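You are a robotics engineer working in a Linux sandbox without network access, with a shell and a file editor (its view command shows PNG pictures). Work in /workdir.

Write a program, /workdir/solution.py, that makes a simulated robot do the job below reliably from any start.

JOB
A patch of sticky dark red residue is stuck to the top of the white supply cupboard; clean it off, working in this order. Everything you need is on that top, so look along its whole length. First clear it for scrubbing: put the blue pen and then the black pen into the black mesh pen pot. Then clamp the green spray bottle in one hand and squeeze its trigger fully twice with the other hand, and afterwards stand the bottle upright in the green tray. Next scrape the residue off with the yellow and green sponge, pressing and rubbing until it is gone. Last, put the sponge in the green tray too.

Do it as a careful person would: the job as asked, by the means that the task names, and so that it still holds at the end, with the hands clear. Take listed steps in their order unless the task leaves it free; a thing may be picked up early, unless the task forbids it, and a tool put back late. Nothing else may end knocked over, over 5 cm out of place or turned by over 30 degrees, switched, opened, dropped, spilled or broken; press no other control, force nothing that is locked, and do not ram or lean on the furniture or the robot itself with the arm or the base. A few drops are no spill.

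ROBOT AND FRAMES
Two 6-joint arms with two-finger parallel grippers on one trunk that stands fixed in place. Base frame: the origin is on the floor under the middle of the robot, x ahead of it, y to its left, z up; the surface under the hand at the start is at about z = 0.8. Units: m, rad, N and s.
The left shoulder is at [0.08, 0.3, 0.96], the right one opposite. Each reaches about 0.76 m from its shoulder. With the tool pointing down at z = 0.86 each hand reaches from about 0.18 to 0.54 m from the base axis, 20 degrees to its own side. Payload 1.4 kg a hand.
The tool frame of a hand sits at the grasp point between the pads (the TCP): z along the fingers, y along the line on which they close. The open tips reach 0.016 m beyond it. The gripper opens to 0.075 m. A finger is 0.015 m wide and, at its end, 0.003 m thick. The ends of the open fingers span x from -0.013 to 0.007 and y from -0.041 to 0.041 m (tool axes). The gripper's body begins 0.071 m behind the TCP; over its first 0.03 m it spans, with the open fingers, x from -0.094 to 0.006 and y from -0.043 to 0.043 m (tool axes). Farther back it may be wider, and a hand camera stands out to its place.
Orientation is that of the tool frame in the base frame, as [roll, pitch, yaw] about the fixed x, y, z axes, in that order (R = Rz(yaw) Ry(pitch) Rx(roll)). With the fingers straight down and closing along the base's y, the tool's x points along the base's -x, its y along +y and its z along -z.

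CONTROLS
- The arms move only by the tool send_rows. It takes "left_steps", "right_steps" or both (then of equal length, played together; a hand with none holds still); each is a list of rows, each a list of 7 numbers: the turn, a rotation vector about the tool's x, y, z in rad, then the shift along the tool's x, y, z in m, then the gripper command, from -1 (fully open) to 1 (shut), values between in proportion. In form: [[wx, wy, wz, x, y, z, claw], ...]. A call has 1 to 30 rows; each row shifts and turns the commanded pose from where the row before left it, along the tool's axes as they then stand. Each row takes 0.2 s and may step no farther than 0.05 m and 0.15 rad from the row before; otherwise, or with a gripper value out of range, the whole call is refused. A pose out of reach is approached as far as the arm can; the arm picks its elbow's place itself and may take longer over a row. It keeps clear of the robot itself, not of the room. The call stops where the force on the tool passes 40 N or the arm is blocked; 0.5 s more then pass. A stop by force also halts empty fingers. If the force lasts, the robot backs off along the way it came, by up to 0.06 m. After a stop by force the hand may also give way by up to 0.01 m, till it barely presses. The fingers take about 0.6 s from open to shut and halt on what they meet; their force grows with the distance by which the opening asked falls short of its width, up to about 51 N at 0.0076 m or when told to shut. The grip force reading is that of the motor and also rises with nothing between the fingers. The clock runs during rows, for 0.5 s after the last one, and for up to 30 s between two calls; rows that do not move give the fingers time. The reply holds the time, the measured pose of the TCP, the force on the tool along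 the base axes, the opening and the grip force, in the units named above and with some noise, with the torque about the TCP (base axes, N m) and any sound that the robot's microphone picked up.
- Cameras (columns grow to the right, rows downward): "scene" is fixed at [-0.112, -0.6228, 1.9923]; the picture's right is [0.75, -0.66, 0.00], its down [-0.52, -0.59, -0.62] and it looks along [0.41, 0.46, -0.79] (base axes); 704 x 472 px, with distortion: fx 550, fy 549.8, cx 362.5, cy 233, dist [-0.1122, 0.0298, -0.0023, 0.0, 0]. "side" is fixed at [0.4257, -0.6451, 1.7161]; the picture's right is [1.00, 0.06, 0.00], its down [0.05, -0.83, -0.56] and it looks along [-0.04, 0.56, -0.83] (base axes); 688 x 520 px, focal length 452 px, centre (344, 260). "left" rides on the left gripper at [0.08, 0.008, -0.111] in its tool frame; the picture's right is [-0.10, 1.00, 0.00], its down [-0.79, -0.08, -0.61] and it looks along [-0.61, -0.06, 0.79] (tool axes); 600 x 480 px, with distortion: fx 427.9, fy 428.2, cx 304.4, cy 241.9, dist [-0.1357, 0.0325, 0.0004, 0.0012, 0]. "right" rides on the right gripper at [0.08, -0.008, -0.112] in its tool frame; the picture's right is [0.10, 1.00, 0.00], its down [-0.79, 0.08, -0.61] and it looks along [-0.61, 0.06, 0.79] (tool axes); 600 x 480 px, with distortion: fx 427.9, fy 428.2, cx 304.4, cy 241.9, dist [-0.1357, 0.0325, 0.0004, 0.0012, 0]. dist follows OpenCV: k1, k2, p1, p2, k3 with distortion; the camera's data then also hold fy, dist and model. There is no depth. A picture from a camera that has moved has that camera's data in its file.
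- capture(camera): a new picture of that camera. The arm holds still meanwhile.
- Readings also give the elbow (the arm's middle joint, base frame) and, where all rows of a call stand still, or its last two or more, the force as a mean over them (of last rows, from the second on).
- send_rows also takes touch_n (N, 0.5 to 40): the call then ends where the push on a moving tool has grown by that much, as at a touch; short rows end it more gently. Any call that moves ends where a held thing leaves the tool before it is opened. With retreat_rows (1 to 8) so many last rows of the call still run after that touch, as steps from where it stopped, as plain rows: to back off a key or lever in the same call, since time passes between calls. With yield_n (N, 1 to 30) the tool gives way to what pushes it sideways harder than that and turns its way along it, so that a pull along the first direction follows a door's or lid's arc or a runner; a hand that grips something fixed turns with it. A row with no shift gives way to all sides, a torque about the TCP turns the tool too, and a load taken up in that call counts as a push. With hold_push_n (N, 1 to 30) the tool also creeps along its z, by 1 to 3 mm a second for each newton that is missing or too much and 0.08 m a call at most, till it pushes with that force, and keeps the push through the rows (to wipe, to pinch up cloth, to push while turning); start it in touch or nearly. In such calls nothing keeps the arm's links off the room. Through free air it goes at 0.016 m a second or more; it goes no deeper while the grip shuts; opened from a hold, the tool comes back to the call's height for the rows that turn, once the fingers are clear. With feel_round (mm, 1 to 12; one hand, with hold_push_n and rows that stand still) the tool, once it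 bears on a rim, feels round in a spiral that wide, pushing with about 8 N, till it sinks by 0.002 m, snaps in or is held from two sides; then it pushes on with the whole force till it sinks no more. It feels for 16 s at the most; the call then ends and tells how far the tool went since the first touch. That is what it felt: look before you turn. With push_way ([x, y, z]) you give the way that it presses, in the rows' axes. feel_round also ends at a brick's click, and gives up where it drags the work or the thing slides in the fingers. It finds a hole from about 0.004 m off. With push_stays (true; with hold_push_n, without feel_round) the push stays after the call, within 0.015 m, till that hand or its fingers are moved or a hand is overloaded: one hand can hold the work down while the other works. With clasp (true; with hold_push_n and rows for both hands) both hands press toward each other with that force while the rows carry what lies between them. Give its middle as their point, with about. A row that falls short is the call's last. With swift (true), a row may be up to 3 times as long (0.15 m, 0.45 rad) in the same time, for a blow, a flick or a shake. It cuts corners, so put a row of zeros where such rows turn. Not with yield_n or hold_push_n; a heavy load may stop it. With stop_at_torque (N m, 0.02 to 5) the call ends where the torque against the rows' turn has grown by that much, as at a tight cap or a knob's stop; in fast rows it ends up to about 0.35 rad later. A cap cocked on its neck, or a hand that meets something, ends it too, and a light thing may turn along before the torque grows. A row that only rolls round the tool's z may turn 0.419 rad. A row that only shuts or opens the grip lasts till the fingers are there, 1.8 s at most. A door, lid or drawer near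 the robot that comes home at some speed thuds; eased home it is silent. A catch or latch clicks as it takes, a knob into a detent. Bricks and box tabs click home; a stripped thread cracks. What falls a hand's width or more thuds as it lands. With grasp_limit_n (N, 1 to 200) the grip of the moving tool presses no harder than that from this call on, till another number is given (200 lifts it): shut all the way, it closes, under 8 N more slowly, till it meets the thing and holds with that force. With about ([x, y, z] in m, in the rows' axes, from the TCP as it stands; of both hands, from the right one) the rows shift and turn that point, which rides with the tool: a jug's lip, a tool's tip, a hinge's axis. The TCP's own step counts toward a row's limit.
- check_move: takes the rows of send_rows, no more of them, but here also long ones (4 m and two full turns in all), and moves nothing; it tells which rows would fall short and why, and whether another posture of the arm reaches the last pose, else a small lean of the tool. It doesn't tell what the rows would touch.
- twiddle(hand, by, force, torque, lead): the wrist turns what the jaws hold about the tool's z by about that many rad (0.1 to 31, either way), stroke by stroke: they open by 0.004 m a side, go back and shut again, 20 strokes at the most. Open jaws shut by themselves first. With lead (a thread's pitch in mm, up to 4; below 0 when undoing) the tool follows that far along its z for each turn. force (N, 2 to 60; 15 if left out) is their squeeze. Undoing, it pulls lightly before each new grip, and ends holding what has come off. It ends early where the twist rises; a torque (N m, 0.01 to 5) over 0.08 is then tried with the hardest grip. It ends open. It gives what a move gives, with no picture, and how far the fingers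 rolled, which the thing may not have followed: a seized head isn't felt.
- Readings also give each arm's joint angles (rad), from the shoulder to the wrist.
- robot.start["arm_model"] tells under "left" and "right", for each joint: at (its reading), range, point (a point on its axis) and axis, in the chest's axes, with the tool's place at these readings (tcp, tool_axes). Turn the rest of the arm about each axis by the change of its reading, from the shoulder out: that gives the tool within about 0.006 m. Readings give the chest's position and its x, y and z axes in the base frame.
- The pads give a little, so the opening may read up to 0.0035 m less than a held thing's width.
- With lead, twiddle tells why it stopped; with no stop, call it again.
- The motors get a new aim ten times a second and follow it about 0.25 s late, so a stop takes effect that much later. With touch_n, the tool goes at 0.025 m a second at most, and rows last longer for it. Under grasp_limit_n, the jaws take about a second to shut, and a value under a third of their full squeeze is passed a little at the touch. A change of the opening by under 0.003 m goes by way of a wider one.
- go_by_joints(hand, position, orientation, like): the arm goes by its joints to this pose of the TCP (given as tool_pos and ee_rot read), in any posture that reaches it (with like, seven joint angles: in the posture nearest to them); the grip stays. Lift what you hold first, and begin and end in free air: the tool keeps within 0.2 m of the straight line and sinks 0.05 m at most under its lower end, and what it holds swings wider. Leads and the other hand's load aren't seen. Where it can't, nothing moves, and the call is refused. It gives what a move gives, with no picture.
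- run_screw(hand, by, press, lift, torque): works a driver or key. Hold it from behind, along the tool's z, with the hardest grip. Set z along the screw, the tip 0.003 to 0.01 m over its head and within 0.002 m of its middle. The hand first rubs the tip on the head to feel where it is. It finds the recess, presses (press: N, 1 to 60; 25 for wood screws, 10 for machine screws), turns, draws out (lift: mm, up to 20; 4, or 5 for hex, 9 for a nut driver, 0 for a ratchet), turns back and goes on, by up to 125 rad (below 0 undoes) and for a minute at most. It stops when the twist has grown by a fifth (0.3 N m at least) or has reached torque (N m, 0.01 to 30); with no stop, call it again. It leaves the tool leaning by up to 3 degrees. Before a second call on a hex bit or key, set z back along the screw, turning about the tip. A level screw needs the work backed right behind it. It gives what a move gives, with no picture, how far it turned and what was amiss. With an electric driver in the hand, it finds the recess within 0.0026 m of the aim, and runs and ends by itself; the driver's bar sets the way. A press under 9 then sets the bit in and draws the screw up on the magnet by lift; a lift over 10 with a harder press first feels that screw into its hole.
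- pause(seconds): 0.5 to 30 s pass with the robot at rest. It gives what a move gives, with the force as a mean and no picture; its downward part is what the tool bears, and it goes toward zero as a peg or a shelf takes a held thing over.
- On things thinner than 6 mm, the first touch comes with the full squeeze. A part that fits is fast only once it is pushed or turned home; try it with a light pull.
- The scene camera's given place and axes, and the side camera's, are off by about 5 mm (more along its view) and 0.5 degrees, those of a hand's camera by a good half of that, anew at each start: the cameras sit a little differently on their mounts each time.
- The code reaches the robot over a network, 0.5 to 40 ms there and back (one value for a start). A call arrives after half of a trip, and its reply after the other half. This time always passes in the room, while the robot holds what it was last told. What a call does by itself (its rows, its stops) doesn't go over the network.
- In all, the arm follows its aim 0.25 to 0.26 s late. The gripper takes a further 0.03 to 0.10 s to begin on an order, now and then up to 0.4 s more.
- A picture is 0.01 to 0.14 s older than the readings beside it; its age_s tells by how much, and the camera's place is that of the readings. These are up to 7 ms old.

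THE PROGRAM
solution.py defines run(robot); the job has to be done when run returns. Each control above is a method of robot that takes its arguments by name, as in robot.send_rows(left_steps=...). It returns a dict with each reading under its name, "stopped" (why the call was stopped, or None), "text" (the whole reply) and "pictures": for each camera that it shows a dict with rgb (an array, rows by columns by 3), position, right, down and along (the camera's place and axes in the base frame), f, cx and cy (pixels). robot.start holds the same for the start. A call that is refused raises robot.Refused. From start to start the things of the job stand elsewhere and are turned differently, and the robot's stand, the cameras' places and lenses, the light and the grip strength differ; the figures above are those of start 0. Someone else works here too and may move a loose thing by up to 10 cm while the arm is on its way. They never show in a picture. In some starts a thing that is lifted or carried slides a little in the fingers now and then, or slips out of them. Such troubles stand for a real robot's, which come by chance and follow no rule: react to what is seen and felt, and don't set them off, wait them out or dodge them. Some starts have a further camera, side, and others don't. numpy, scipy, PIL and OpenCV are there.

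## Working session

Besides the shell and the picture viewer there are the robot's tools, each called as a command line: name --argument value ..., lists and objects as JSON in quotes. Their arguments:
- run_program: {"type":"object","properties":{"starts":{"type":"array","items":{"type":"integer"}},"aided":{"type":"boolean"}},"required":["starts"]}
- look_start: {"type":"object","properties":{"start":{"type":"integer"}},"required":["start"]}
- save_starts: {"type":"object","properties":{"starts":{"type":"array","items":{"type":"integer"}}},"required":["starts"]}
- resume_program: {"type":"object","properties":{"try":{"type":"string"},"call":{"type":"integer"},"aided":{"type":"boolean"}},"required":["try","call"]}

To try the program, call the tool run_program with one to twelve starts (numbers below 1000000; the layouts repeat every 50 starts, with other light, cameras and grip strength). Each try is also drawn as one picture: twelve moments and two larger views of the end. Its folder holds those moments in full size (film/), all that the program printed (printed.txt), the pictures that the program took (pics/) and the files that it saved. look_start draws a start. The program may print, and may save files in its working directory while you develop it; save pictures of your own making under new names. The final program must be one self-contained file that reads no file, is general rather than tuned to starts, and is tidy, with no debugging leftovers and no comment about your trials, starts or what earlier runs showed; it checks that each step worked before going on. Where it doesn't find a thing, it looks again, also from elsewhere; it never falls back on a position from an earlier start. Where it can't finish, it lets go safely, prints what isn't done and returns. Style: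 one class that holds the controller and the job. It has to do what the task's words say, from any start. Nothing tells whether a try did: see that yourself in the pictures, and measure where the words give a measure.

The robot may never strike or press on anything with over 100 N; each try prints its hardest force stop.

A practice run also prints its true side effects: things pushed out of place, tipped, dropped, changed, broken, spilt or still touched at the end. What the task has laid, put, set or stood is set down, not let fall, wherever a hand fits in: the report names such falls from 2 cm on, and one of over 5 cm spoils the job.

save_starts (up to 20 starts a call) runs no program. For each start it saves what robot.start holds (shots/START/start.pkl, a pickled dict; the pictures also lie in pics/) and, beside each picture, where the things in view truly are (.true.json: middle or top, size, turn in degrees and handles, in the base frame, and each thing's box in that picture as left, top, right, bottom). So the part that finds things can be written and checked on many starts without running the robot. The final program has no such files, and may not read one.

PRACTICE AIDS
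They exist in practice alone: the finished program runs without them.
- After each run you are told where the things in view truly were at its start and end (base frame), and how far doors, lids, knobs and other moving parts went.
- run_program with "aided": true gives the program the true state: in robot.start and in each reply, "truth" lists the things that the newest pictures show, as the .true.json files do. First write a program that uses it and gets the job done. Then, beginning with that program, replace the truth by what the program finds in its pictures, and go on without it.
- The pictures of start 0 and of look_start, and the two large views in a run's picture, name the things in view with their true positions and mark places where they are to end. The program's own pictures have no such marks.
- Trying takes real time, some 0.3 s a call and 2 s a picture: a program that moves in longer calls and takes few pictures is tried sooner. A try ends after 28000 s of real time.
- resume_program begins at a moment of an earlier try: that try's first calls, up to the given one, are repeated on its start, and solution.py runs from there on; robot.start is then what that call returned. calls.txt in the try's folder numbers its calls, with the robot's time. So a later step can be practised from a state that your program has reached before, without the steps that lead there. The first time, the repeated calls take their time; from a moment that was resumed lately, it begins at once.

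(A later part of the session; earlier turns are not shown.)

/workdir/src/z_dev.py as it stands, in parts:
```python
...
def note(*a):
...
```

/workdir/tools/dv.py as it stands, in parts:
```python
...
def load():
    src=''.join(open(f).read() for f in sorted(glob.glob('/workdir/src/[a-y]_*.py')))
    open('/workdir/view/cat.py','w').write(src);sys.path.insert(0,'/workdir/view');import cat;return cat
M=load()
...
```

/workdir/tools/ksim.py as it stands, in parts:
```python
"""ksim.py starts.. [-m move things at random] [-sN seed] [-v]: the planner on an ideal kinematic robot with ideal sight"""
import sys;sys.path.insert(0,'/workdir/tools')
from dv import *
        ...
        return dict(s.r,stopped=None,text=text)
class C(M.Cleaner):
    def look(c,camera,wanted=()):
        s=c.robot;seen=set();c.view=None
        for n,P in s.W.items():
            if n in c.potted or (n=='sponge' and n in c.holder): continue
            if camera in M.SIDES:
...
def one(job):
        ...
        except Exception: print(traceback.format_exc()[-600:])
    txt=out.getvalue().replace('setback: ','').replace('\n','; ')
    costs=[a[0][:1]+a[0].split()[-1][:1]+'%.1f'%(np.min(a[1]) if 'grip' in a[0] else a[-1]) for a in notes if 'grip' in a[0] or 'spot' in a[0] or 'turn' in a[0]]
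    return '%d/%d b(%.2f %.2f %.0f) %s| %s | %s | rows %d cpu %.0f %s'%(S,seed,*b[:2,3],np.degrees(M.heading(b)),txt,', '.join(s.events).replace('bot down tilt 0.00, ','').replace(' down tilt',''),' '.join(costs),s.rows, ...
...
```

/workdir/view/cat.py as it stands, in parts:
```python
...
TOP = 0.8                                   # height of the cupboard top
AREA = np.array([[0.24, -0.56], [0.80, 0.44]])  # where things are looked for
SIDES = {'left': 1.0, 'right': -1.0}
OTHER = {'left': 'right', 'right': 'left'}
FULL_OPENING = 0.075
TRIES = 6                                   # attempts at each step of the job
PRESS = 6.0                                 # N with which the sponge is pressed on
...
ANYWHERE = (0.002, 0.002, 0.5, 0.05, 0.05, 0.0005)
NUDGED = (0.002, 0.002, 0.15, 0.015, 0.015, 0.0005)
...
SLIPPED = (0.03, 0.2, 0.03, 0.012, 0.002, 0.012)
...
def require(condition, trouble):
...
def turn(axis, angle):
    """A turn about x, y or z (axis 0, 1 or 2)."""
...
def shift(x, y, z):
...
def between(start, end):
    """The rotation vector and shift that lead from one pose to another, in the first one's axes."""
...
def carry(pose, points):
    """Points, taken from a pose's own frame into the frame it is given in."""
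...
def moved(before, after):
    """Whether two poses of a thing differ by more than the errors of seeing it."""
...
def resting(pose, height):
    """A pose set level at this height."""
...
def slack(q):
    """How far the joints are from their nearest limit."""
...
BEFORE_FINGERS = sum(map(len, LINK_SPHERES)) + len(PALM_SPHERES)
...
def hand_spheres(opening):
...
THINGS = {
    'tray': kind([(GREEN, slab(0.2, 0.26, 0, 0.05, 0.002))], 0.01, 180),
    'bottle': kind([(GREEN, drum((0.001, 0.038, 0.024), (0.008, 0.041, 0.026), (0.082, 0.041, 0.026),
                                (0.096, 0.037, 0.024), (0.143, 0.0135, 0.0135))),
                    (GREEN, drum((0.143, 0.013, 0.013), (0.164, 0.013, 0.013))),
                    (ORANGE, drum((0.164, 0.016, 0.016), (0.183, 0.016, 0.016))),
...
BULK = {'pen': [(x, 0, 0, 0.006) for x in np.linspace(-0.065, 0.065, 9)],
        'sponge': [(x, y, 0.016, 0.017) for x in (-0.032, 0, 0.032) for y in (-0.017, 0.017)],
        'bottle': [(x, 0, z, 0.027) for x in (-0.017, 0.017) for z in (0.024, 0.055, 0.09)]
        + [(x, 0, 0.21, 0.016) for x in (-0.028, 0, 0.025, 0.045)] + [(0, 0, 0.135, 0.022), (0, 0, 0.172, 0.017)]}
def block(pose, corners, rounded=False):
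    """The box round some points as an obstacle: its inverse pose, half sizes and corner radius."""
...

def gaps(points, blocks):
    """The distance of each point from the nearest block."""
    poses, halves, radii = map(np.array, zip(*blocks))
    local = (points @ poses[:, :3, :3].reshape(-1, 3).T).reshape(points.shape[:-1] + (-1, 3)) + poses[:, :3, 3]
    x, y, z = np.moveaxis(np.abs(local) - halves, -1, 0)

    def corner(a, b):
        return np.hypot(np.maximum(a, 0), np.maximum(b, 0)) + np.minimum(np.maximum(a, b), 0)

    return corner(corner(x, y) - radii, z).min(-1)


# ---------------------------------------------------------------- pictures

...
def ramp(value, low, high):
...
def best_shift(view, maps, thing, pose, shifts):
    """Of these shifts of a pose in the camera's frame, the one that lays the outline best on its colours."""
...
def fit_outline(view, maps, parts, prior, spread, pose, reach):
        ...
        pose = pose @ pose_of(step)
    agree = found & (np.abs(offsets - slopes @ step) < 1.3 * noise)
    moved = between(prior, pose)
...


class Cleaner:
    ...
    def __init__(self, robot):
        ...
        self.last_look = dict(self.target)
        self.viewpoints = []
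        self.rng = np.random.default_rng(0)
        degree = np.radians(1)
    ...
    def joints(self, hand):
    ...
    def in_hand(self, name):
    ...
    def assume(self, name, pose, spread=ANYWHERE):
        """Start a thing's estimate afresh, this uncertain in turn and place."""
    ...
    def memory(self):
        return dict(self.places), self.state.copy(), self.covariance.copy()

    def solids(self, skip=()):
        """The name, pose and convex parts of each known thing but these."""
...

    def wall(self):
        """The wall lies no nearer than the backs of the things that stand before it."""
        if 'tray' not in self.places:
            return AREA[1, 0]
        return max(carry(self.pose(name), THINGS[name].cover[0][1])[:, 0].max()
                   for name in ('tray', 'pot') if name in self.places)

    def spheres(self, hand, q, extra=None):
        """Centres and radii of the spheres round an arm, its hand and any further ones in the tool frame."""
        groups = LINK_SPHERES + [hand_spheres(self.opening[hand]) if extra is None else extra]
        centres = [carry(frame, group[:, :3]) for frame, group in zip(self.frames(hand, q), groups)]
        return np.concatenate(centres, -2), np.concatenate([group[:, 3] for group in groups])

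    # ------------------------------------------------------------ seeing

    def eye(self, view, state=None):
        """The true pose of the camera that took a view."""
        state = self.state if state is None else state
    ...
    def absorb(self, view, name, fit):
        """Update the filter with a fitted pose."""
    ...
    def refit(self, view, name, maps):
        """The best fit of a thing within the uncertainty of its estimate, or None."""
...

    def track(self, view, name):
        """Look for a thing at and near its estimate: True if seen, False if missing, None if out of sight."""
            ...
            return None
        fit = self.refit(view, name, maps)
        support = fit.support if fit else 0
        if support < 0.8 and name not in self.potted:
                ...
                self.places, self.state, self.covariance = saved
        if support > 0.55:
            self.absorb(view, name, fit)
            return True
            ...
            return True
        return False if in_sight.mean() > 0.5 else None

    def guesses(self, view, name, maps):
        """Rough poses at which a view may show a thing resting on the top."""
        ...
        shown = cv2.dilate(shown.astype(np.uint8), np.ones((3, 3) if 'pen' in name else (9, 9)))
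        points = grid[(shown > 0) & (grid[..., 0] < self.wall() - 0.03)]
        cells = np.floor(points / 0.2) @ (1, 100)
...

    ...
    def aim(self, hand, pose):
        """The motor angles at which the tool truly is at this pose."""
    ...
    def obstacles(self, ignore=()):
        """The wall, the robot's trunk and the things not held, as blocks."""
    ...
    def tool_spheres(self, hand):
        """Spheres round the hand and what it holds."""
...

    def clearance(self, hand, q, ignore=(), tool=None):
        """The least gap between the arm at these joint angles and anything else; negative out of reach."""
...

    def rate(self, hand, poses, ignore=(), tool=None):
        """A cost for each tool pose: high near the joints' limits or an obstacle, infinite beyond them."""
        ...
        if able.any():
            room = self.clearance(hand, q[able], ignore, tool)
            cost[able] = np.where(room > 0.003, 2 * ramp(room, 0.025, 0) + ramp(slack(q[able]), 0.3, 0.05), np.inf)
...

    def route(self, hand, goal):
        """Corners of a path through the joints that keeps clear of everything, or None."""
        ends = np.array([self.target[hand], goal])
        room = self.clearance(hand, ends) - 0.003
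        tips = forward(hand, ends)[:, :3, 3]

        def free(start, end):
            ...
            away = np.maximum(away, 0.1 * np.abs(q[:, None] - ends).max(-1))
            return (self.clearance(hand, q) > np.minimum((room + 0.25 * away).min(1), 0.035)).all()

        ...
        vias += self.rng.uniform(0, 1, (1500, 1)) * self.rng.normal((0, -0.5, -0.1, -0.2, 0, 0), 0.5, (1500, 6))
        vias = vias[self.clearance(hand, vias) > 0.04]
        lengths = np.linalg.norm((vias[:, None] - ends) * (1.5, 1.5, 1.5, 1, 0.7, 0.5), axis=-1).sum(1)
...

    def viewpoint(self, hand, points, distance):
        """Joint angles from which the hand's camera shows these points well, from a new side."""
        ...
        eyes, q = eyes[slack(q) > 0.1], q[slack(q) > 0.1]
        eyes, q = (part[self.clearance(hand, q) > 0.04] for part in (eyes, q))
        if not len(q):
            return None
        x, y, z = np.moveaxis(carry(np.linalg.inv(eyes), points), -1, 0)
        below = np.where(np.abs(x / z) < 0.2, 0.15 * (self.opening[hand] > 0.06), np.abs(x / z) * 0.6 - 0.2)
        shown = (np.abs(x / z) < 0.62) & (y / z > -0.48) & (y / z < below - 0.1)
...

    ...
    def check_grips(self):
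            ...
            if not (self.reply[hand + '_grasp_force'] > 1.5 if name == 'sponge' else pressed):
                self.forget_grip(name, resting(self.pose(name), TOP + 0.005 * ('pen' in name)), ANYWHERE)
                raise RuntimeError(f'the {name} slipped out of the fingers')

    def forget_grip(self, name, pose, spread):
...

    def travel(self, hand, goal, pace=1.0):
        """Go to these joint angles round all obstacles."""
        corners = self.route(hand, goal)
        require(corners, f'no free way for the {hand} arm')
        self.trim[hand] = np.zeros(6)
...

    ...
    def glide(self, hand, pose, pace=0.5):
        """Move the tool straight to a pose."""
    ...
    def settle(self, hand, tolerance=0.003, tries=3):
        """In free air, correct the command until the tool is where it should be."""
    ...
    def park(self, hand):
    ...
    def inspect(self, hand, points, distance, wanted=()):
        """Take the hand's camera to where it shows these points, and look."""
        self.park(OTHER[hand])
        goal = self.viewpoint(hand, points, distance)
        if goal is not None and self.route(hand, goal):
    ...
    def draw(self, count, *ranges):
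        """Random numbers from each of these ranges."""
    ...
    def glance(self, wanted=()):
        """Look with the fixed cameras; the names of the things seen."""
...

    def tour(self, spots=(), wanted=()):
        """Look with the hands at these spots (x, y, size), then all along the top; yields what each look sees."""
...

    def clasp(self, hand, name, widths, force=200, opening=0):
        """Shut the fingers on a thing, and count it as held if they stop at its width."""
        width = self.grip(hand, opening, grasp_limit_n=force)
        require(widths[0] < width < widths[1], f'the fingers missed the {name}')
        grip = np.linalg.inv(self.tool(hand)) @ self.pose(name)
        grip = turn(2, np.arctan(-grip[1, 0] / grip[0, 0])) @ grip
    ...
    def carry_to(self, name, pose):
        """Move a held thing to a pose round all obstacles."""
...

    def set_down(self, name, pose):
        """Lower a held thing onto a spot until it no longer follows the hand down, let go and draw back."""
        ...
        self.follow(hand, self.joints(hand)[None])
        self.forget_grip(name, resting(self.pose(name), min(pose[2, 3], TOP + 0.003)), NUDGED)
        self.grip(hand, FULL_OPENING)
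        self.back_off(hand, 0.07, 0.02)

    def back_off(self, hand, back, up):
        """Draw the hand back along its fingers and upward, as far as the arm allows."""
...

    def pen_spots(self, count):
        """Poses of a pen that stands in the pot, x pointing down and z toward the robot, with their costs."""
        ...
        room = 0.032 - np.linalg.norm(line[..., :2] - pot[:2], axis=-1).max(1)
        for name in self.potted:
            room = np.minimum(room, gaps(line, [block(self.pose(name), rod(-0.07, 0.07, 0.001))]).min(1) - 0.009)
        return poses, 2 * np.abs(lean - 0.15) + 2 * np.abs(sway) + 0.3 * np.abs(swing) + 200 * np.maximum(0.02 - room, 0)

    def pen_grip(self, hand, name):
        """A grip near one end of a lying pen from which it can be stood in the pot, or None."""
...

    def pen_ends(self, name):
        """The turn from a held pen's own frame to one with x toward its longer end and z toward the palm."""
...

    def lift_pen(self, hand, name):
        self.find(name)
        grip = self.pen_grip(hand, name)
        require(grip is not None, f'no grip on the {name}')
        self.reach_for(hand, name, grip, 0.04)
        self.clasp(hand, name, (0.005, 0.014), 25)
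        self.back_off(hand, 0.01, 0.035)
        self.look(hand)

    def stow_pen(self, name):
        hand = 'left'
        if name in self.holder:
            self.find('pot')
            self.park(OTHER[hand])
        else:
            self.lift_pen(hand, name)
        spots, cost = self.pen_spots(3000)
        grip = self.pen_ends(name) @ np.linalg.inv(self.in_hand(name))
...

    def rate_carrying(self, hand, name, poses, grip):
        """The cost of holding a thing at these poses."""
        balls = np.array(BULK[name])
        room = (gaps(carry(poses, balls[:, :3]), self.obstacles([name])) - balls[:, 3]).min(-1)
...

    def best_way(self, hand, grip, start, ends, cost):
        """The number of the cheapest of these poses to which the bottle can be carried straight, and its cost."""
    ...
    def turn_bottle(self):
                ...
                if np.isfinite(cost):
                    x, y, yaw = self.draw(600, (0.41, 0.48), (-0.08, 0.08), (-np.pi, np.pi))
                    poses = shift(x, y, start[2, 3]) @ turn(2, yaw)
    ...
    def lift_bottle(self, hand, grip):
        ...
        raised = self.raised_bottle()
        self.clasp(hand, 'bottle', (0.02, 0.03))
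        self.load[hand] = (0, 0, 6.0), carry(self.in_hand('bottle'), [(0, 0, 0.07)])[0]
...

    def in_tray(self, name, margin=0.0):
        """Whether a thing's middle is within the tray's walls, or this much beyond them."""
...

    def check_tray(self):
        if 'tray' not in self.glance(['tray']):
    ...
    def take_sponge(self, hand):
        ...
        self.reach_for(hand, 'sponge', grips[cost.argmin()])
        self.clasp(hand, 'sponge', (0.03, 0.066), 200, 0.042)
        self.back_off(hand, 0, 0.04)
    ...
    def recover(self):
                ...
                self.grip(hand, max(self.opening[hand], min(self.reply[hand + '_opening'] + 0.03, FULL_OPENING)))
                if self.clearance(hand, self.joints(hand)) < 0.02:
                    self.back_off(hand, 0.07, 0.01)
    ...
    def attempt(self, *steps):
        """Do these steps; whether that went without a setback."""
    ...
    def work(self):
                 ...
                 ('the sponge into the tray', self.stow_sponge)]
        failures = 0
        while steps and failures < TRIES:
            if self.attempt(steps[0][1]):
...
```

View /workdir/view/a.png

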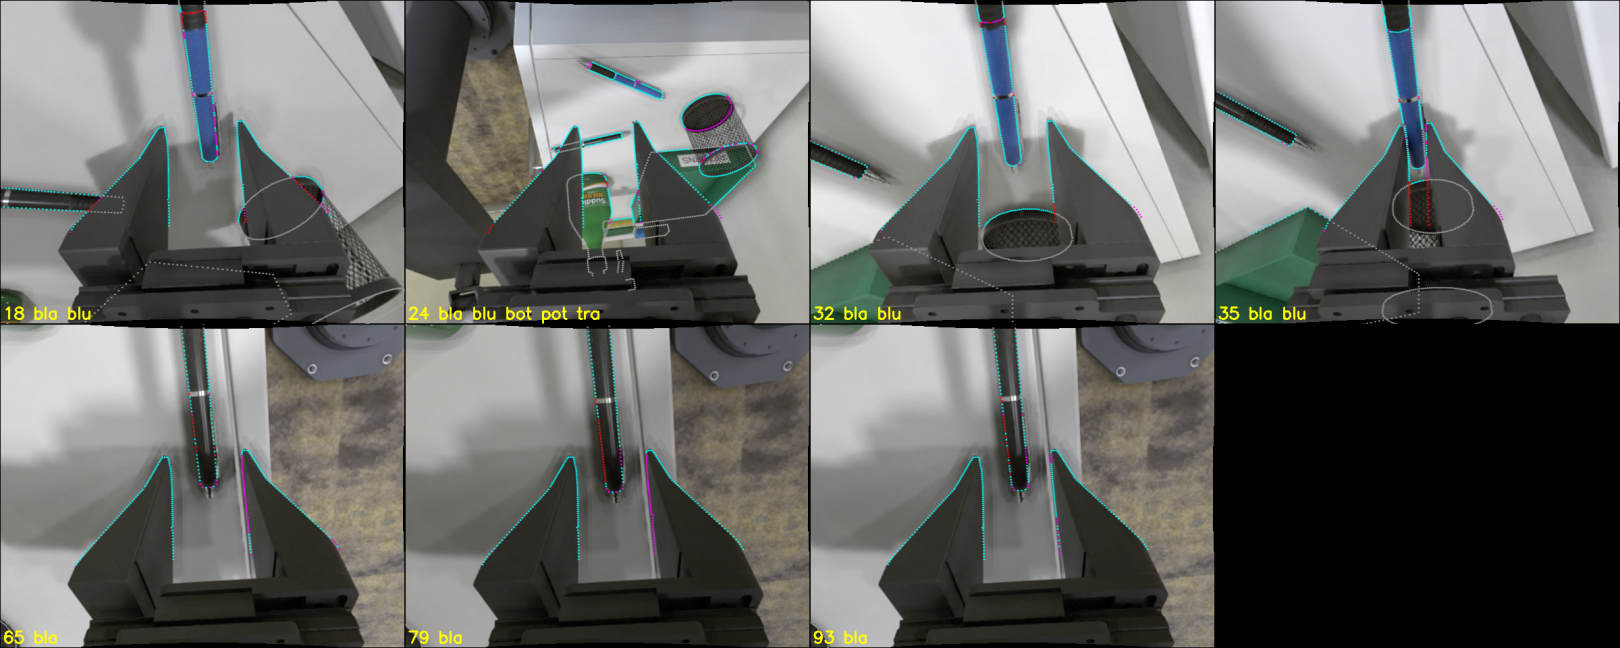

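```bash
cd /workdir; cat > tools/ed.py <<'E'
def sub(f,a,b,n=1):
    f='/workdir/src/'+{'a':'a_head','b':'b_see','c':'c_move','d':'d_job','z':'z_dev'}[f]+'.py' if len(f)==1 else f
    s=open(f).read(); assert s.count(a)>=1,(f,a); assert n==0 or s.count(a)==1,('many',f,a); open(f,'w').write(s.replace(a,b))
def swap(f,start,end,new):
    """replace from `start` up to (not including) `end`"""
    f='/workdir/src/'+{'a':'a_head','b':'b_see','c':'c_move','d':'d_job','z':'z_dev'}[f]+'.py' if len(f)==1 else f
    s=open(f).read(); i=s.index(start); j=s.index(end,i+1) if end else len(s); open(f,'w').write(s[:i]+new+s[j:])
E
python3 - <<'E'
import sys;sys.path.insert(0,'/workdir/tools')
from ed import *
sub('a',"TRIES = 6 ","TRIES = 8 ")
sub('a',"SIDES = {","EASY = (0.41, 0.48)                         # how far ahead things are put down in passing\nSIDES = {")
sub('a',"FULL_OPENING = 0.075\n","FULL_OPENING, PEN_OPENING = 0.075, 0.03\n")
sub('b',"        self.viewpoints = []\n","        self.viewpoints, self.tried = [], []\n        self.failures, self.fingertips, self.back = 0, 0.0, 0.0\n")
swap('b',"    def wall(self):","    def spheres(",'''    def wall(self):
        """The wall lies no nearer than the backs of the things that have stood before it."""
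        if 'tray' not in self.places:
            return AREA[1, 0]
        return max(self.back, *(carry(pose, parts[0][1])[:, 0].max() for name, pose, parts in self.solids()
                                if name in ('tray', 'pot')))

    def in_tray(self, name, margin=0.0):
        """Whether a thing's middle is within the tray's walls, or this much beyond them."""
        place = carry(np.linalg.inv(self.pose('tray')), self.pose(name)[None, :3, 3])[0]
        return (np.abs(place[:2]) < np.array([0.094, 0.124]) + margin).all()

    def at_rest(self, name):
        """The pose that a thing has when it rests on what is under it."""
        return resting(self.pose(name), TOP + 0.003 * self.in_tray(name) + 0.005 * ('pen' in name))

''')
swap('d',"    def in_tray(self","    def check_tray(","")
sub('b',"(grid[..., 0] < self.wall() - 0.03)]","(grid[..., 0] < self.wall() + (-0.03 if 'pen' in name else 0.05))]")
swap('b',"        if support > 0.55:\n            self.absorb","        return False if in_sight.mean()",'''
        def present(pose):
            return best_shift(view, maps, THINGS[name], pose, np.zeros((1, 3))).score > 0.1 + 0.5 * in_sight.mean()

        if support > 0.55 or (support > 0.35 and present(fit.pose)):
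            self.absorb(view, name, fit)
            return True
        if present(pose):
            return True
''')
sub('c',"self.forget_grip(name, resting(self.pose(name), TOP + 0.005 * ('pen' in name)), ANYWHERE)","self.forget_grip(name, self.at_rest(name), ANYWHERE)")
sub('c',"np.where(np.abs(x / z) < 0.2, 0.15 * (self.opening[hand] > 0.06), ","np.where(np.abs(x / z) < 0.2, 0.15, ")
sub('c','''    def travel(self, hand, goal, pace=1.0):
        """Go to these joint angles round all obstacles."""
        corners = self.route(hand, goal)
''','''    def travel(self, hand, goal, pace=1.0, corners=None):
        """Go to these joint angles round all obstacles."""
        corners = corners or self.route(hand, goal) or self.route(hand, goal)
''')
swap('c',"        goal = self.viewpoint(hand, points, distance)",None,'''        self.opening[hand] = FULL_OPENING
        for _ in range(3):
            goal = self.viewpoint(hand, points, distance)
            corners = goal is not None and self.route(hand, goal)
            if corners:
                self.travel(hand, goal, corners=corners)
                break
        return self.look(hand, wanted)
''')
swap('d',"    def tour(self","    def clasp(",'''    def survey(self, hand, x, y, size, wanted=()):
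        """Look with a hand at the top round a point."""
        points = (x, y, TOP) + size * np.mgrid[-1:1:7j, -0.8:0.8:5j, 0:1].reshape(3, -1).T
        if 'bottle' in wanted:
            points = np.vstack([points, np.linspace((x, y, TOP), (x, y, TOP + 0.23), 25)])
        return self.inspect(hand, points, 0.3 + size, wanted)

    def tour(self, spots=(), wanted=(), hands=SIDES):
        """Look with the hands at these spots (x, y, size), then all along the top; yields what each look sees."""
        for x, y, size in [*spots, *((0.52, y, 0.18) for y in (0.0, 0.25, -0.35, -0.1, 0.3, 0.1, -0.3, -0.15))]:
            hand = max(filter(self.empty, hands), key=lambda hand: SIDES[hand] * (y + 0.12))
            yield self.survey(hand, x, y, size, wanted)

    def find(self, name, hands=SIDES):
        """Look until a hand's camera has seen a thing, first where it was last seen."""
        spots = [(*self.pose(name)[:2, 3], size) for size in (0.08, 0.14)] if name in self.places else []
        require(any(name in seen for seen in self.tour(spots, [name], hands)), f'the {name} is not to be found')

    def rate_grip(self, hand, poses, name, opening=FULL_OPENING):
        """The cost of grips on a thing together with that of the way in; more for those already tried in vain."""
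        bare = hand_spheres(opening)
        cost = sum(self.rate(hand, poses @ shift(0, 0, -back), (name, 'arm', 'top'), bare) for back in (0, 0.07))
        for tried in (pose for by, pose in self.tried if by == hand):
            cost += 0.6 * ramp(np.linalg.norm(between(tried, poses) * (1, 1, 1, 10, 10, 10), axis=-1), 0.6, 0)
        return cost

    def rate_carrying(self, hand, name, poses, grip):
        """The cost of holding a thing at these poses."""
        balls = np.array(BULK[name.split()[-1]])
        room = (gaps(carry(poses, balls[:, :3]), self.obstacles([name])) - balls[:, 3]).min(-1)
        return (self.rate(hand, poses @ grip, (name, 'arm', 'top'), hand_spheres(0.045))
                + np.where(room > 0.003, 2 * ramp(room, 0.025, 0), np.inf))

    def reach_for(self, hand, name, grip, opening=FULL_OPENING):
        """Bring the open fingers round a thing, looking on the way to see that it is still there."""
        planned = self.pose(name)

        def check():
            seen = name in self.look(hand, [name]) or name in self.glance()
            require(seen or self.failures > 1, f'the {name} is not seen at its place')
            require(not moved(planned, self.pose(name)), f'the {name} has moved')

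        if self.view.camera != hand and name not in self.holder:
            self.find(name, [hand])
        self.tried.append((hand, planned @ grip))
        self.park(OTHER[hand])
        self.opening[hand] = opening
        self.travel(hand, self.aim(hand, planned @ grip @ shift(0, 0, -0.07)))
        check()
        self.glide(hand, self.pose(name) @ grip @ shift(0, 0, -0.036))
        check()
        self.glide(hand, self.pose(name) @ grip @ shift(0, 0, -0.031), 0.3)
        self.settle(hand)
        self.glide(hand, self.pose(name) @ grip, 0.3)
        check()

''')
swap('d',"    def rate_carrying(self, hand, name, poses, grip):\n        \"\"\"The cost of holding a thing at these poses.\"\"\"\n        balls = np.array(BULK[name])","    def best_way(","")
sub('d','''    def set_down(self, name, pose):''','''    def set_down(self, name, pose, opening=FULL_OPENING):''')
sub('d','''        self.forget_grip(name, resting(self.pose(name), min(pose[2, 3], TOP + 0.003)), NUDGED)
        self.grip(hand, FULL_OPENING)
''','''        self.forget_grip(name, self.at_rest(name), NUDGED)
        self.grip(hand, opening)
''')
swap('d',"    def pen_grip(self","    def pen_ends(",'''    def pen_grips(self, hand, name, along, tilt):
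        """Grips this far from a lying pen's middle: in its own frame, in that of the gripped end, and their costs."""
        end, tilt, roll, along = self.draw(3000, (-1, 1), tilt, (-0.15, 0.15), along)
        held = (shift(-along, 0, self.fingertips - 0.005) @ turn(0, np.pi + roll) @ turn(1, tilt)
                @ shift(0, 0, -0.016))
        grips = turn(2, np.pi * (end < 0)) @ held
        cost = self.rate_grip(hand, self.pose(name) @ grips, name, PEN_OPENING)
        return grips, held, cost + 4 * np.abs(roll) + np.abs(tilt - 0.15)

    def potting_grip(self, name):
        """The left hand's best grip near one end of a pen from which it can be stood in the pot, and its cost."""
        grips, held, cost = self.pen_grips('left', name, (0.038, 0.044), (-0.35, 0.5))
        spots, spot_costs = self.pen_spots(300, ())
        options = [(cost[k] + np.min(spot_costs + self.rate('left', spots @ held[k], (*THINGS, 'tuft', 'arm'))), k)
                   for k in np.argsort(cost)[:200:5]]
        least, k = min(options)
        note('pen grip', least)
        return grips[k], least

    def shifting_grip(self, name):
        """The hand and grip by which to move a pen, a pose at which it is easier to take, and the cost."""
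        easy = shift(-0.04, 0, -0.005) @ turn(0, np.pi) @ shift(0, 0, -0.016)
        x, y, yaw = self.draw(400, EASY, (0, 0.22), (-np.pi, np.pi))
        poses = shift(x, y, TOP + 0.005) @ turn(2, yaw)
        after = np.minimum(*(self.rate_grip('left', poses @ turn(2, end) @ easy, name, 0.05) for end in (0, np.pi)))
        options = []
        for hand in SIDES:
            grips, _, cost = self.pen_grips(hand, name, (-0.045, 0.045), (-0.9, 0.5))
            for k in np.argsort(cost)[:120:12]:
                total = cost[k] + np.minimum(after, 4) + self.rate_carrying(hand, name, poses, grips[k])
                options.append((hand, grips[k], poses[total.argmin()], total.min()))
        return min(options, key=lambda option: option[3])

''')
sub('d',"def pen_spots(self, count):","def pen_spots(self, count, others):")
sub('d',"        for name in self.potted:\n            room","        for name in others:\n            room")
sub('d',"self.pen_spots(3000)","self.pen_spots(3000, self.potted)")
swap('d',"    def lift_pen(","    def stow_pen(",'''    def lift_pen(self, hand, name, grip):
        self.reach_for(hand, name, grip, PEN_OPENING)
        width = self.grip(hand, 0, grasp_limit_n=25)
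        if not 0.005 < width < 0.014:  # the tips have either caught on the top or passed over the pen
            self.fingertips += 0.003 if width > 0.005 else -0.0015
        self.clasp(hand, name, (0.005, 0.014))
        self.back_off(hand, 0.01, 0.035)
        self.look(hand)

    def take_pen(self, name):
        """Get a pen into the left hand by one end, if need be by laying it somewhere else first."""
        for _ in range(3):
            self.find(name)
            grip, cost = self.potting_grip(name)
            hand, other_grip, pose, other_cost = self.shifting_grip(name) if cost > 3 else (None, None, None, cost)
            require(np.isfinite(min(cost, other_cost)), f'no grip on the {name}')
            if cost < other_cost + 1:
                return self.lift_pen('left', name, grip)
            note('shift pen', hand, pose[:2, 3], other_cost)
            self.lift_pen(hand, name, other_grip)
            self.carry_to(name, shift(0, 0, 0.03) @ pose)
            self.set_down(name, pose, PEN_OPENING)
        raise RuntimeError(f'no grip on the {name}')

''')
sub('d','''        if name in self.holder:
            self.find('pot')
            self.park(OTHER[hand])
        else:
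            self.lift_pen(hand, name)
''','''        if name in self.holder and self.failures > 2 or self.holder.get(name) == 'right':
            self.lay_down(name)
        if name in self.holder:
            self.find('pot')
            self.park(OTHER[hand])
        else:
            self.take_pen(name)
''')
sub('d','''    def clasp(self, hand, name, widths, force=200, opening=0):
        """Shut the fingers on a thing, and count it as held if they stop at its width."""
        width = self.grip(hand, opening, grasp_limit_n=force)
        require(widths[0] < width < widths[1], f'the fingers missed the {name}')
''','''    def clasp(self, hand, name, widths):
        """Count a thing as held if the fingers have stopped at its width."""
        require(widths[0] < self.reply[hand + '_opening'] < widths[1], f'the fingers missed the {name}')
''')
sub('d',"        self.clasp(hand, 'bottle', (0.02, 0.03))","        self.grip(hand, 0, grasp_limit_n=200)\n        self.clasp(hand, 'bottle', (0.02, 0.03))")
sub('d',"        self.clasp(hand, 'sponge', (0.03, 0.066), 200, 0.042)","        self.grip(hand, 0.042, grasp_limit_n=200)\n        self.clasp(hand, 'sponge', (0.03, 0.066))")
sub('d','''    def back_off(self''','''    def lay_down(self, name):
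        """Set a held thing down on a free spot nearby."""
        hand, rest = self.holder[name], self.at_rest(name)
        x, y, yaw = self.draw(2000, EASY, (-0.35, 0.22), (-np.pi, np.pi))
        poses = shift(x, y, rest[2, 3]) @ turn(2, yaw)
        cost = self.rate_carrying(hand, name, poses, np.linalg.inv(self.in_hand(name)))
        cost += 3 * np.hypot(x - rest[0, 3], y - rest[1, 3])
        require(np.isfinite(cost.min()), f'no room to set the {name} down')
        self.park(OTHER[hand])
        self.carry_to(name, shift(0, 0, 0.03) @ poses[cost.argmin()])
        self.set_down(name, poses[cost.argmin()], PEN_OPENING if 'pen' in name else FULL_OPENING)

    def back_off(self''')
sub('d',"self.draw(600, (0.41, 0.48), ","self.draw(600, EASY, ")
sub('d','''                self.find(name)

    def recover''','''                self.find(name)
        for hand in ('right', 'left'):
            self.survey(hand, 0.5, 0.2 * SIDES[hand] - 0.05, 0.18)
        self.back = self.wall()

    def recover''')
swap('d',"        failures = 0\n",None,'''        while steps and self.failures < TRIES:
            if self.attempt(steps[0][1]):
                steps, self.failures, self.tried = steps[1:], 0, []
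            else:
                self.failures += 1
                self.attempt(self.recover)
        for name in list(self.holder):
            self.attempt(lambda: self.lay_down(name))
        for hand in SIDES:
            self.attempt(lambda: self.park(hand))
        print('not done: ' + '; '.join(title for title, _ in steps) if steps else 'all done')
''')
sub('/workdir/tools/ksim.py',"c.view=None","c.view=M.SimpleNamespace(camera=camera)")
sub('/workdir/tools/ksim.py',"or 'turn' in a[0]]","or 'turn' in a[0] or 'shift' in a[0]]")
sub('/workdir/tools/ksim.py',"txt=out.getvalue().replace('setback: ','').replace('\\n','; ')","from collections import Counter;txt='; '.join(k[:40 if 'not done' in k else 600]+' x%d'%v*(v>1) for k,v in Counter(out.getvalue().replace('setback: ','').split('\\n')).items() if k)")
E
export OMP_NUM_THREADS=1; time python3 tools/ksim.py 11 12 23 25 26 22 | cut -c1-300; python3 tools/evalu.py 018:6 018:4 018:9 | cut -c1-400
```

```text
11/0 b(0.35 -0.09 -26) all done| bla 0.00, spo 0.01 | pg0.1 pginf sp0.3 pg0.3 bg0.6 bs0.0 ss1.0 | rows 1363 cpu 74 
12/0 b(0.44 -0.10 0) all done| blu 0.00, spo 0.13 | pginf sp0.3 pg0.2 pg0.1 bg0.4 bs0.1 ss2.1 | rows 1450 cpu 77 
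23/0 b(0.39 -0.05 0) all done| blu 0.00, spo 0.00 | pginf sp0.9 pg0.1 pg0.3 bg0.4 bs0.0 ss1.0 | rows 1466 cpu 86 
25/0 b(0.44 -0.05 0) all done| blu 0.00, spo 0.20 | pginf sp2.8 pg1.5 pg2.1 bg0.4 bs0.0 ss1.7 | rows 1434 cpu 85 
26/0 b(0.37 -0.09 159) all done| bla 0.00, spo 0.06 | pg2.1 pginf sp0.5 pg0.1 bginf tb2.0 bg0.4 bs0.0 ss0.2 | rows 1633 cpu 85 
22/0 b(0.40 -0.02 -115) all done| spo 0.20 | pg0.8 pg1.5 bginf tb2.0 bg0.4 bs0.0 ss1.3 | rows 1471 cpu 76 
018:6 25sc:blu* 36le:WRONG bla 16 -3 0 41le:WRONG bla 16 -3 0 62le:bla 75le:bla 90le:bla 103le:bla
018:4 7sc:WRONG tra 3 31 -0 7sc:WRONG bot 3 30 1 7sc:WRONG spo 6 26 0 7sc:WRONG pot 5 36 0 7sc:WRONG blu 2 34 -0 7sc:WRONG bla 2 38 -0 8si:WRONG bla 2 18 -0 12le:WRONG blu -5 17 -1 12le:WRONG bla -5 18 1 15ri:WRONG bla -8 17 1 121ri:WRONG pot -2 18 -0 123ri:WRONG blu -48 3 -0 127sc:WRONG blu -47 1 -0 128si:WRONG blu -48 0 -0 130le:WRONG blu -48 -0 -0 132le:WRONG blu -49 -0 -0
018:9 27sc:blu*
tray 85/0/1 | bottle 69/0/1 | sponge 46/0/1 | wiper 58/0/0 | pot 58/0/2 | blue pen 60/2/7 | black pen 110/4/6
real	4m16.691s
user	6m56.658s
sys	1m7.617s
```

View /workdir/view/a.png

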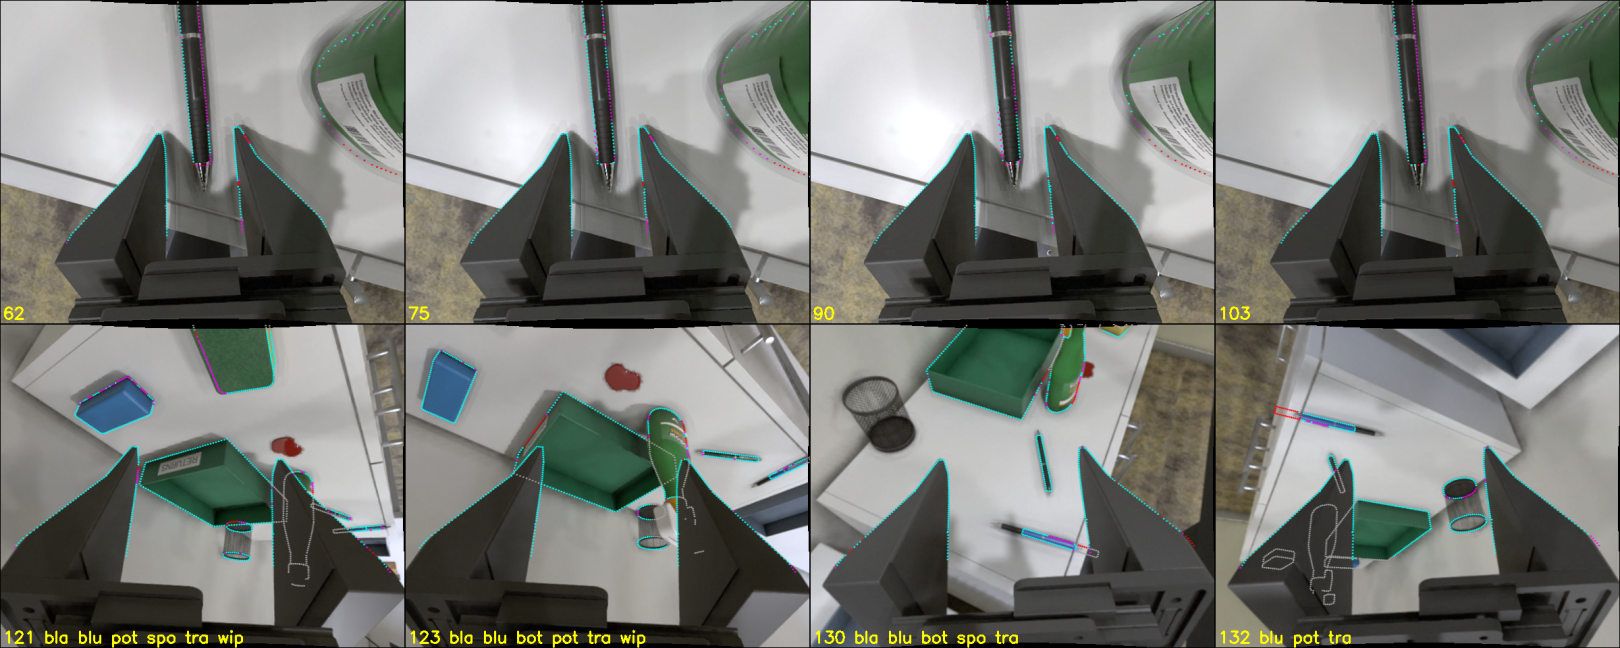

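```bash
cd /workdir; python3 - <<'E'
import sys;sys.path.insert(0,'/workdir/tools')
from ed import *
swap('a',"def gaps(","# ---------------------------------------------------------------- pictures",'''def gaps(points, blocks):
    """The distance of each point from the nearest block."""
    poses, halves, radii = (np.array(column, np.float32) for column in zip(*blocks))
    flat = np.reshape(points, (-1, 3)).T.astype(np.float32)
    x, y, z = (np.abs(poses[:, k, :3] @ flat + poses[:, k, 3:]) - halves[:, k, None] for k in range(3))

    def corner(a, b):
        return np.sqrt(np.maximum(a, 0) ** 2 + np.maximum(b, 0) ** 2) + np.minimum(np.maximum(a, b), 0)

    return corner(corner(x, y) - radii[:, None], z).min(0).reshape(np.shape(points)[:-1])


''')
swap('a',"    agree = found & (np.abs",None,'''    errors = np.where(found, np.abs(offsets - slopes @ step), np.inf)
    support, rough = ((errors < limit).sum() / max((in_sight | (errors < limit)).sum(), 10)
                      for limit in (1.3 * noise, np.maximum(1.3 * noise, 0.003 * view.focal / z)))
    change = between(prior, pose)
    return SimpleNamespace(pose=pose, spread=np.linalg.inv(weight), surprise=change @ prior_weight @ change,
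                           support=support, rough=rough, seen=in_sight.mean(), count=in_sight.sum())


''')
swap('b',"        fit = self.refit(view, name, maps)\n        support","    def guesses(",'''        fit, saved = self.refit(view, name, maps), self.memory()
        support, kept = fit.support if fit else 0, saved
        for other, spread, lead in self.rivals(name):
            if support < 1 - lead:
                self.assume(name, other, spread)
                rival = self.refit(view, name, maps)
                if rival and rival.support > max(support + lead, 0.7) and rival.seen > 0.35:
                    fit, support, kept = rival, rival.support, self.memory()
        self.places, self.state, self.covariance = kept
        if support > 0.55 or (fit and fit.rough > 0.75):
            self.absorb(view, name, fit)
            return True
        if best_shift(view, maps, THINGS[name], pose, np.zeros((1, 3))).score > 0.1 + 0.5 * in_sight.mean():
            return True
        return False if in_sight.mean() > 0.5 else None

''')
sub('b',"        fit, saved = self.refit(view, name, maps), self.memory()\n        support, kept = fit.support if fit else 0, saved\n","        fit, kept = self.refit(view, name, maps), self.memory()\n        support = fit.support if fit else 0\n")
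sub('b',"    def track(self",'''    def rivals(self, name):
        """Other poses that a thing may have, how uncertain, and how much better they must fit to be believed."""
        if name in self.holder:
            return [(self.in_hand(name), SLIPPED, 0.2)]
        middle = shift(THINGS[name].parts[0][1][:, 0].mean(), 0, 0)
        flipped = self.pose(name) @ middle @ turn(2, np.pi) @ np.linalg.inv(middle)
        return [(self.pose(name), NUDGED, 0.2)] + [(flipped, NUDGED, 0.1)] * (name in ('bottle', 'blue pen'))

    def track(self''')
swap('c',"    def clearance(","    def rate(",'''    def gauge(self, hand, ignore=(), tool=None):
        """A function of joint angles: the least gap between the arm and anything else, negative out of reach."""
        blocks, other = self.obstacles(ignore), OTHER[hand]
        tool = self.tool_spheres(hand) if tool is None else tool
        others = [] if 'arm' in ignore else [self.spheres(other, self.joints(other), self.tool_spheres(other))]

        def clearance(q):
            centres, radii = self.spheres(hand, q, tool)
            heights = (centres[..., 2] - radii - TOP)[..., :BEFORE_FINGERS if 'top' in ignore else None]
            least = np.minimum(heights.min(-1), (gaps(centres[..., 2:, :], blocks) - radii[2:]).min(-1))
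            pairs = [(centres[..., 14:, :], radii[14:], centres[..., :9, :], radii[:9] - 0.02)]
            for near, near_radii, far, far_radii in pairs + [(centres, radii, *arm) for arm in others]:
                squares = ((near ** 2).sum(-1)[..., :, None] + (far ** 2).sum(-1)[..., None, :]
                           - 2 * near @ np.swapaxes(far, -1, -2))
                least = np.minimum(least, ((np.sqrt(np.abs(squares)) - far_radii).min(-1) - near_radii).min(-1))
            return np.where(slack(q) > 0.03, least, -1)

        return clearance

''')
sub('c',"room = self.clearance(hand, q[able], ignore, tool)","room = self.gauge(hand, ignore, tool)(q[able])")
sub('c',"        ends = np.array([self.target[hand], goal])\n        room = self.clearance(hand, ends) - 0.003","        ends, clearance = np.array([self.target[hand], goal]), self.gauge(hand)\n        room = clearance(ends) - 0.003")
sub('c',"(self.clearance(hand, q) > np.minimum","(clearance(q) > np.minimum")
sub('c',"vias[self.clearance(hand, vias) > 0.04]","vias[clearance(vias) > 0.04]")
sub('c',"        eyes, q = (part[self.clearance(hand, q) > 0.04] for part in (eyes, q))\n","        free = self.gauge(hand)(q) > 0.04\n        eyes, q = eyes[free], q[free]\n")
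sub('d',"self.clearance(hand, self.joints(hand))","self.gauge(hand)(self.joints(hand))")
sub('/workdir/tools/ksim.py',"class C(M.Cleaner):\n","class C(M.Cleaner):\n    def clearance(c,h,q,ign=()): return c.gauge(h,ign)(q)\n")
sub('b',"        return dict(self.places), self.state.copy(), self.covariance.copy()","        return dict(self.places), self.state.copy(), self.covariance.copy()")
E
export OMP_NUM_THREADS=1; time python3 tools/ksim.py 11 26 | cut -c1-300; time python3 tools/evalu.py 018:{6,4,5,7} | cut -c1-600
```

```text
11/0 b(0.35 -0.09 -26) all done| bla 0.00, spo 0.01 | pg0.1 pginf sp0.3 pg0.3 bg0.6 bs0.0 ss1.0 | rows 1363 cpu 29 
26/0 b(0.37 -0.09 159) all done| bla 0.00, spo 0.06 | pg2.1 pginf sp0.5 pg0.1 bginf tb2.0 bg0.4 bs0.0 ss0.2 | rows 1633 cpu 34 
018:6 25sc:blu* 36le:WRONG bla 16 -3 0 41le:WRONG bla 16 -3 0
018:4 7sc:WRONG tra 3 31 -0 7sc:WRONG bot 3 30 1 7sc:WRONG spo 6 26 0 7sc:WRONG pot 5 36 0 7sc:WRONG blu 2 34 -0 7sc:WRONG bla 2 38 -0 8si:WRONG bla 2 18 -0 12le:WRONG blu -5 17 -1 12le:WRONG bla -5 18 1 15ri:WRONG bla -8 16 0 121ri:WRONG pot -3 18 -0 121ri:WRONG blu -24 6 -0 123ri:WRONG blu -48 3 -0
018:5 14le:WRONG bla 16 1 -0
018:7 8si:WRONG bla -83 124 -0 10le:pot 10le:WRONG blu 2 19 -0 10le:WRONG bla -0 19 -0 25sc:blu* 26si:blu*
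tray 125/0/1 | bottle 108/0/1 | sponge 76/0/1 | wiper 99/0/0 | pot 83/1/2 | blue pen 73/3/5 | black pen 103/0/9
real	0m35.297s
user	0m56.341s
sys	0m7.492s

real	1m13.952s
user	1m56.785s
sys	0m1.370s
```

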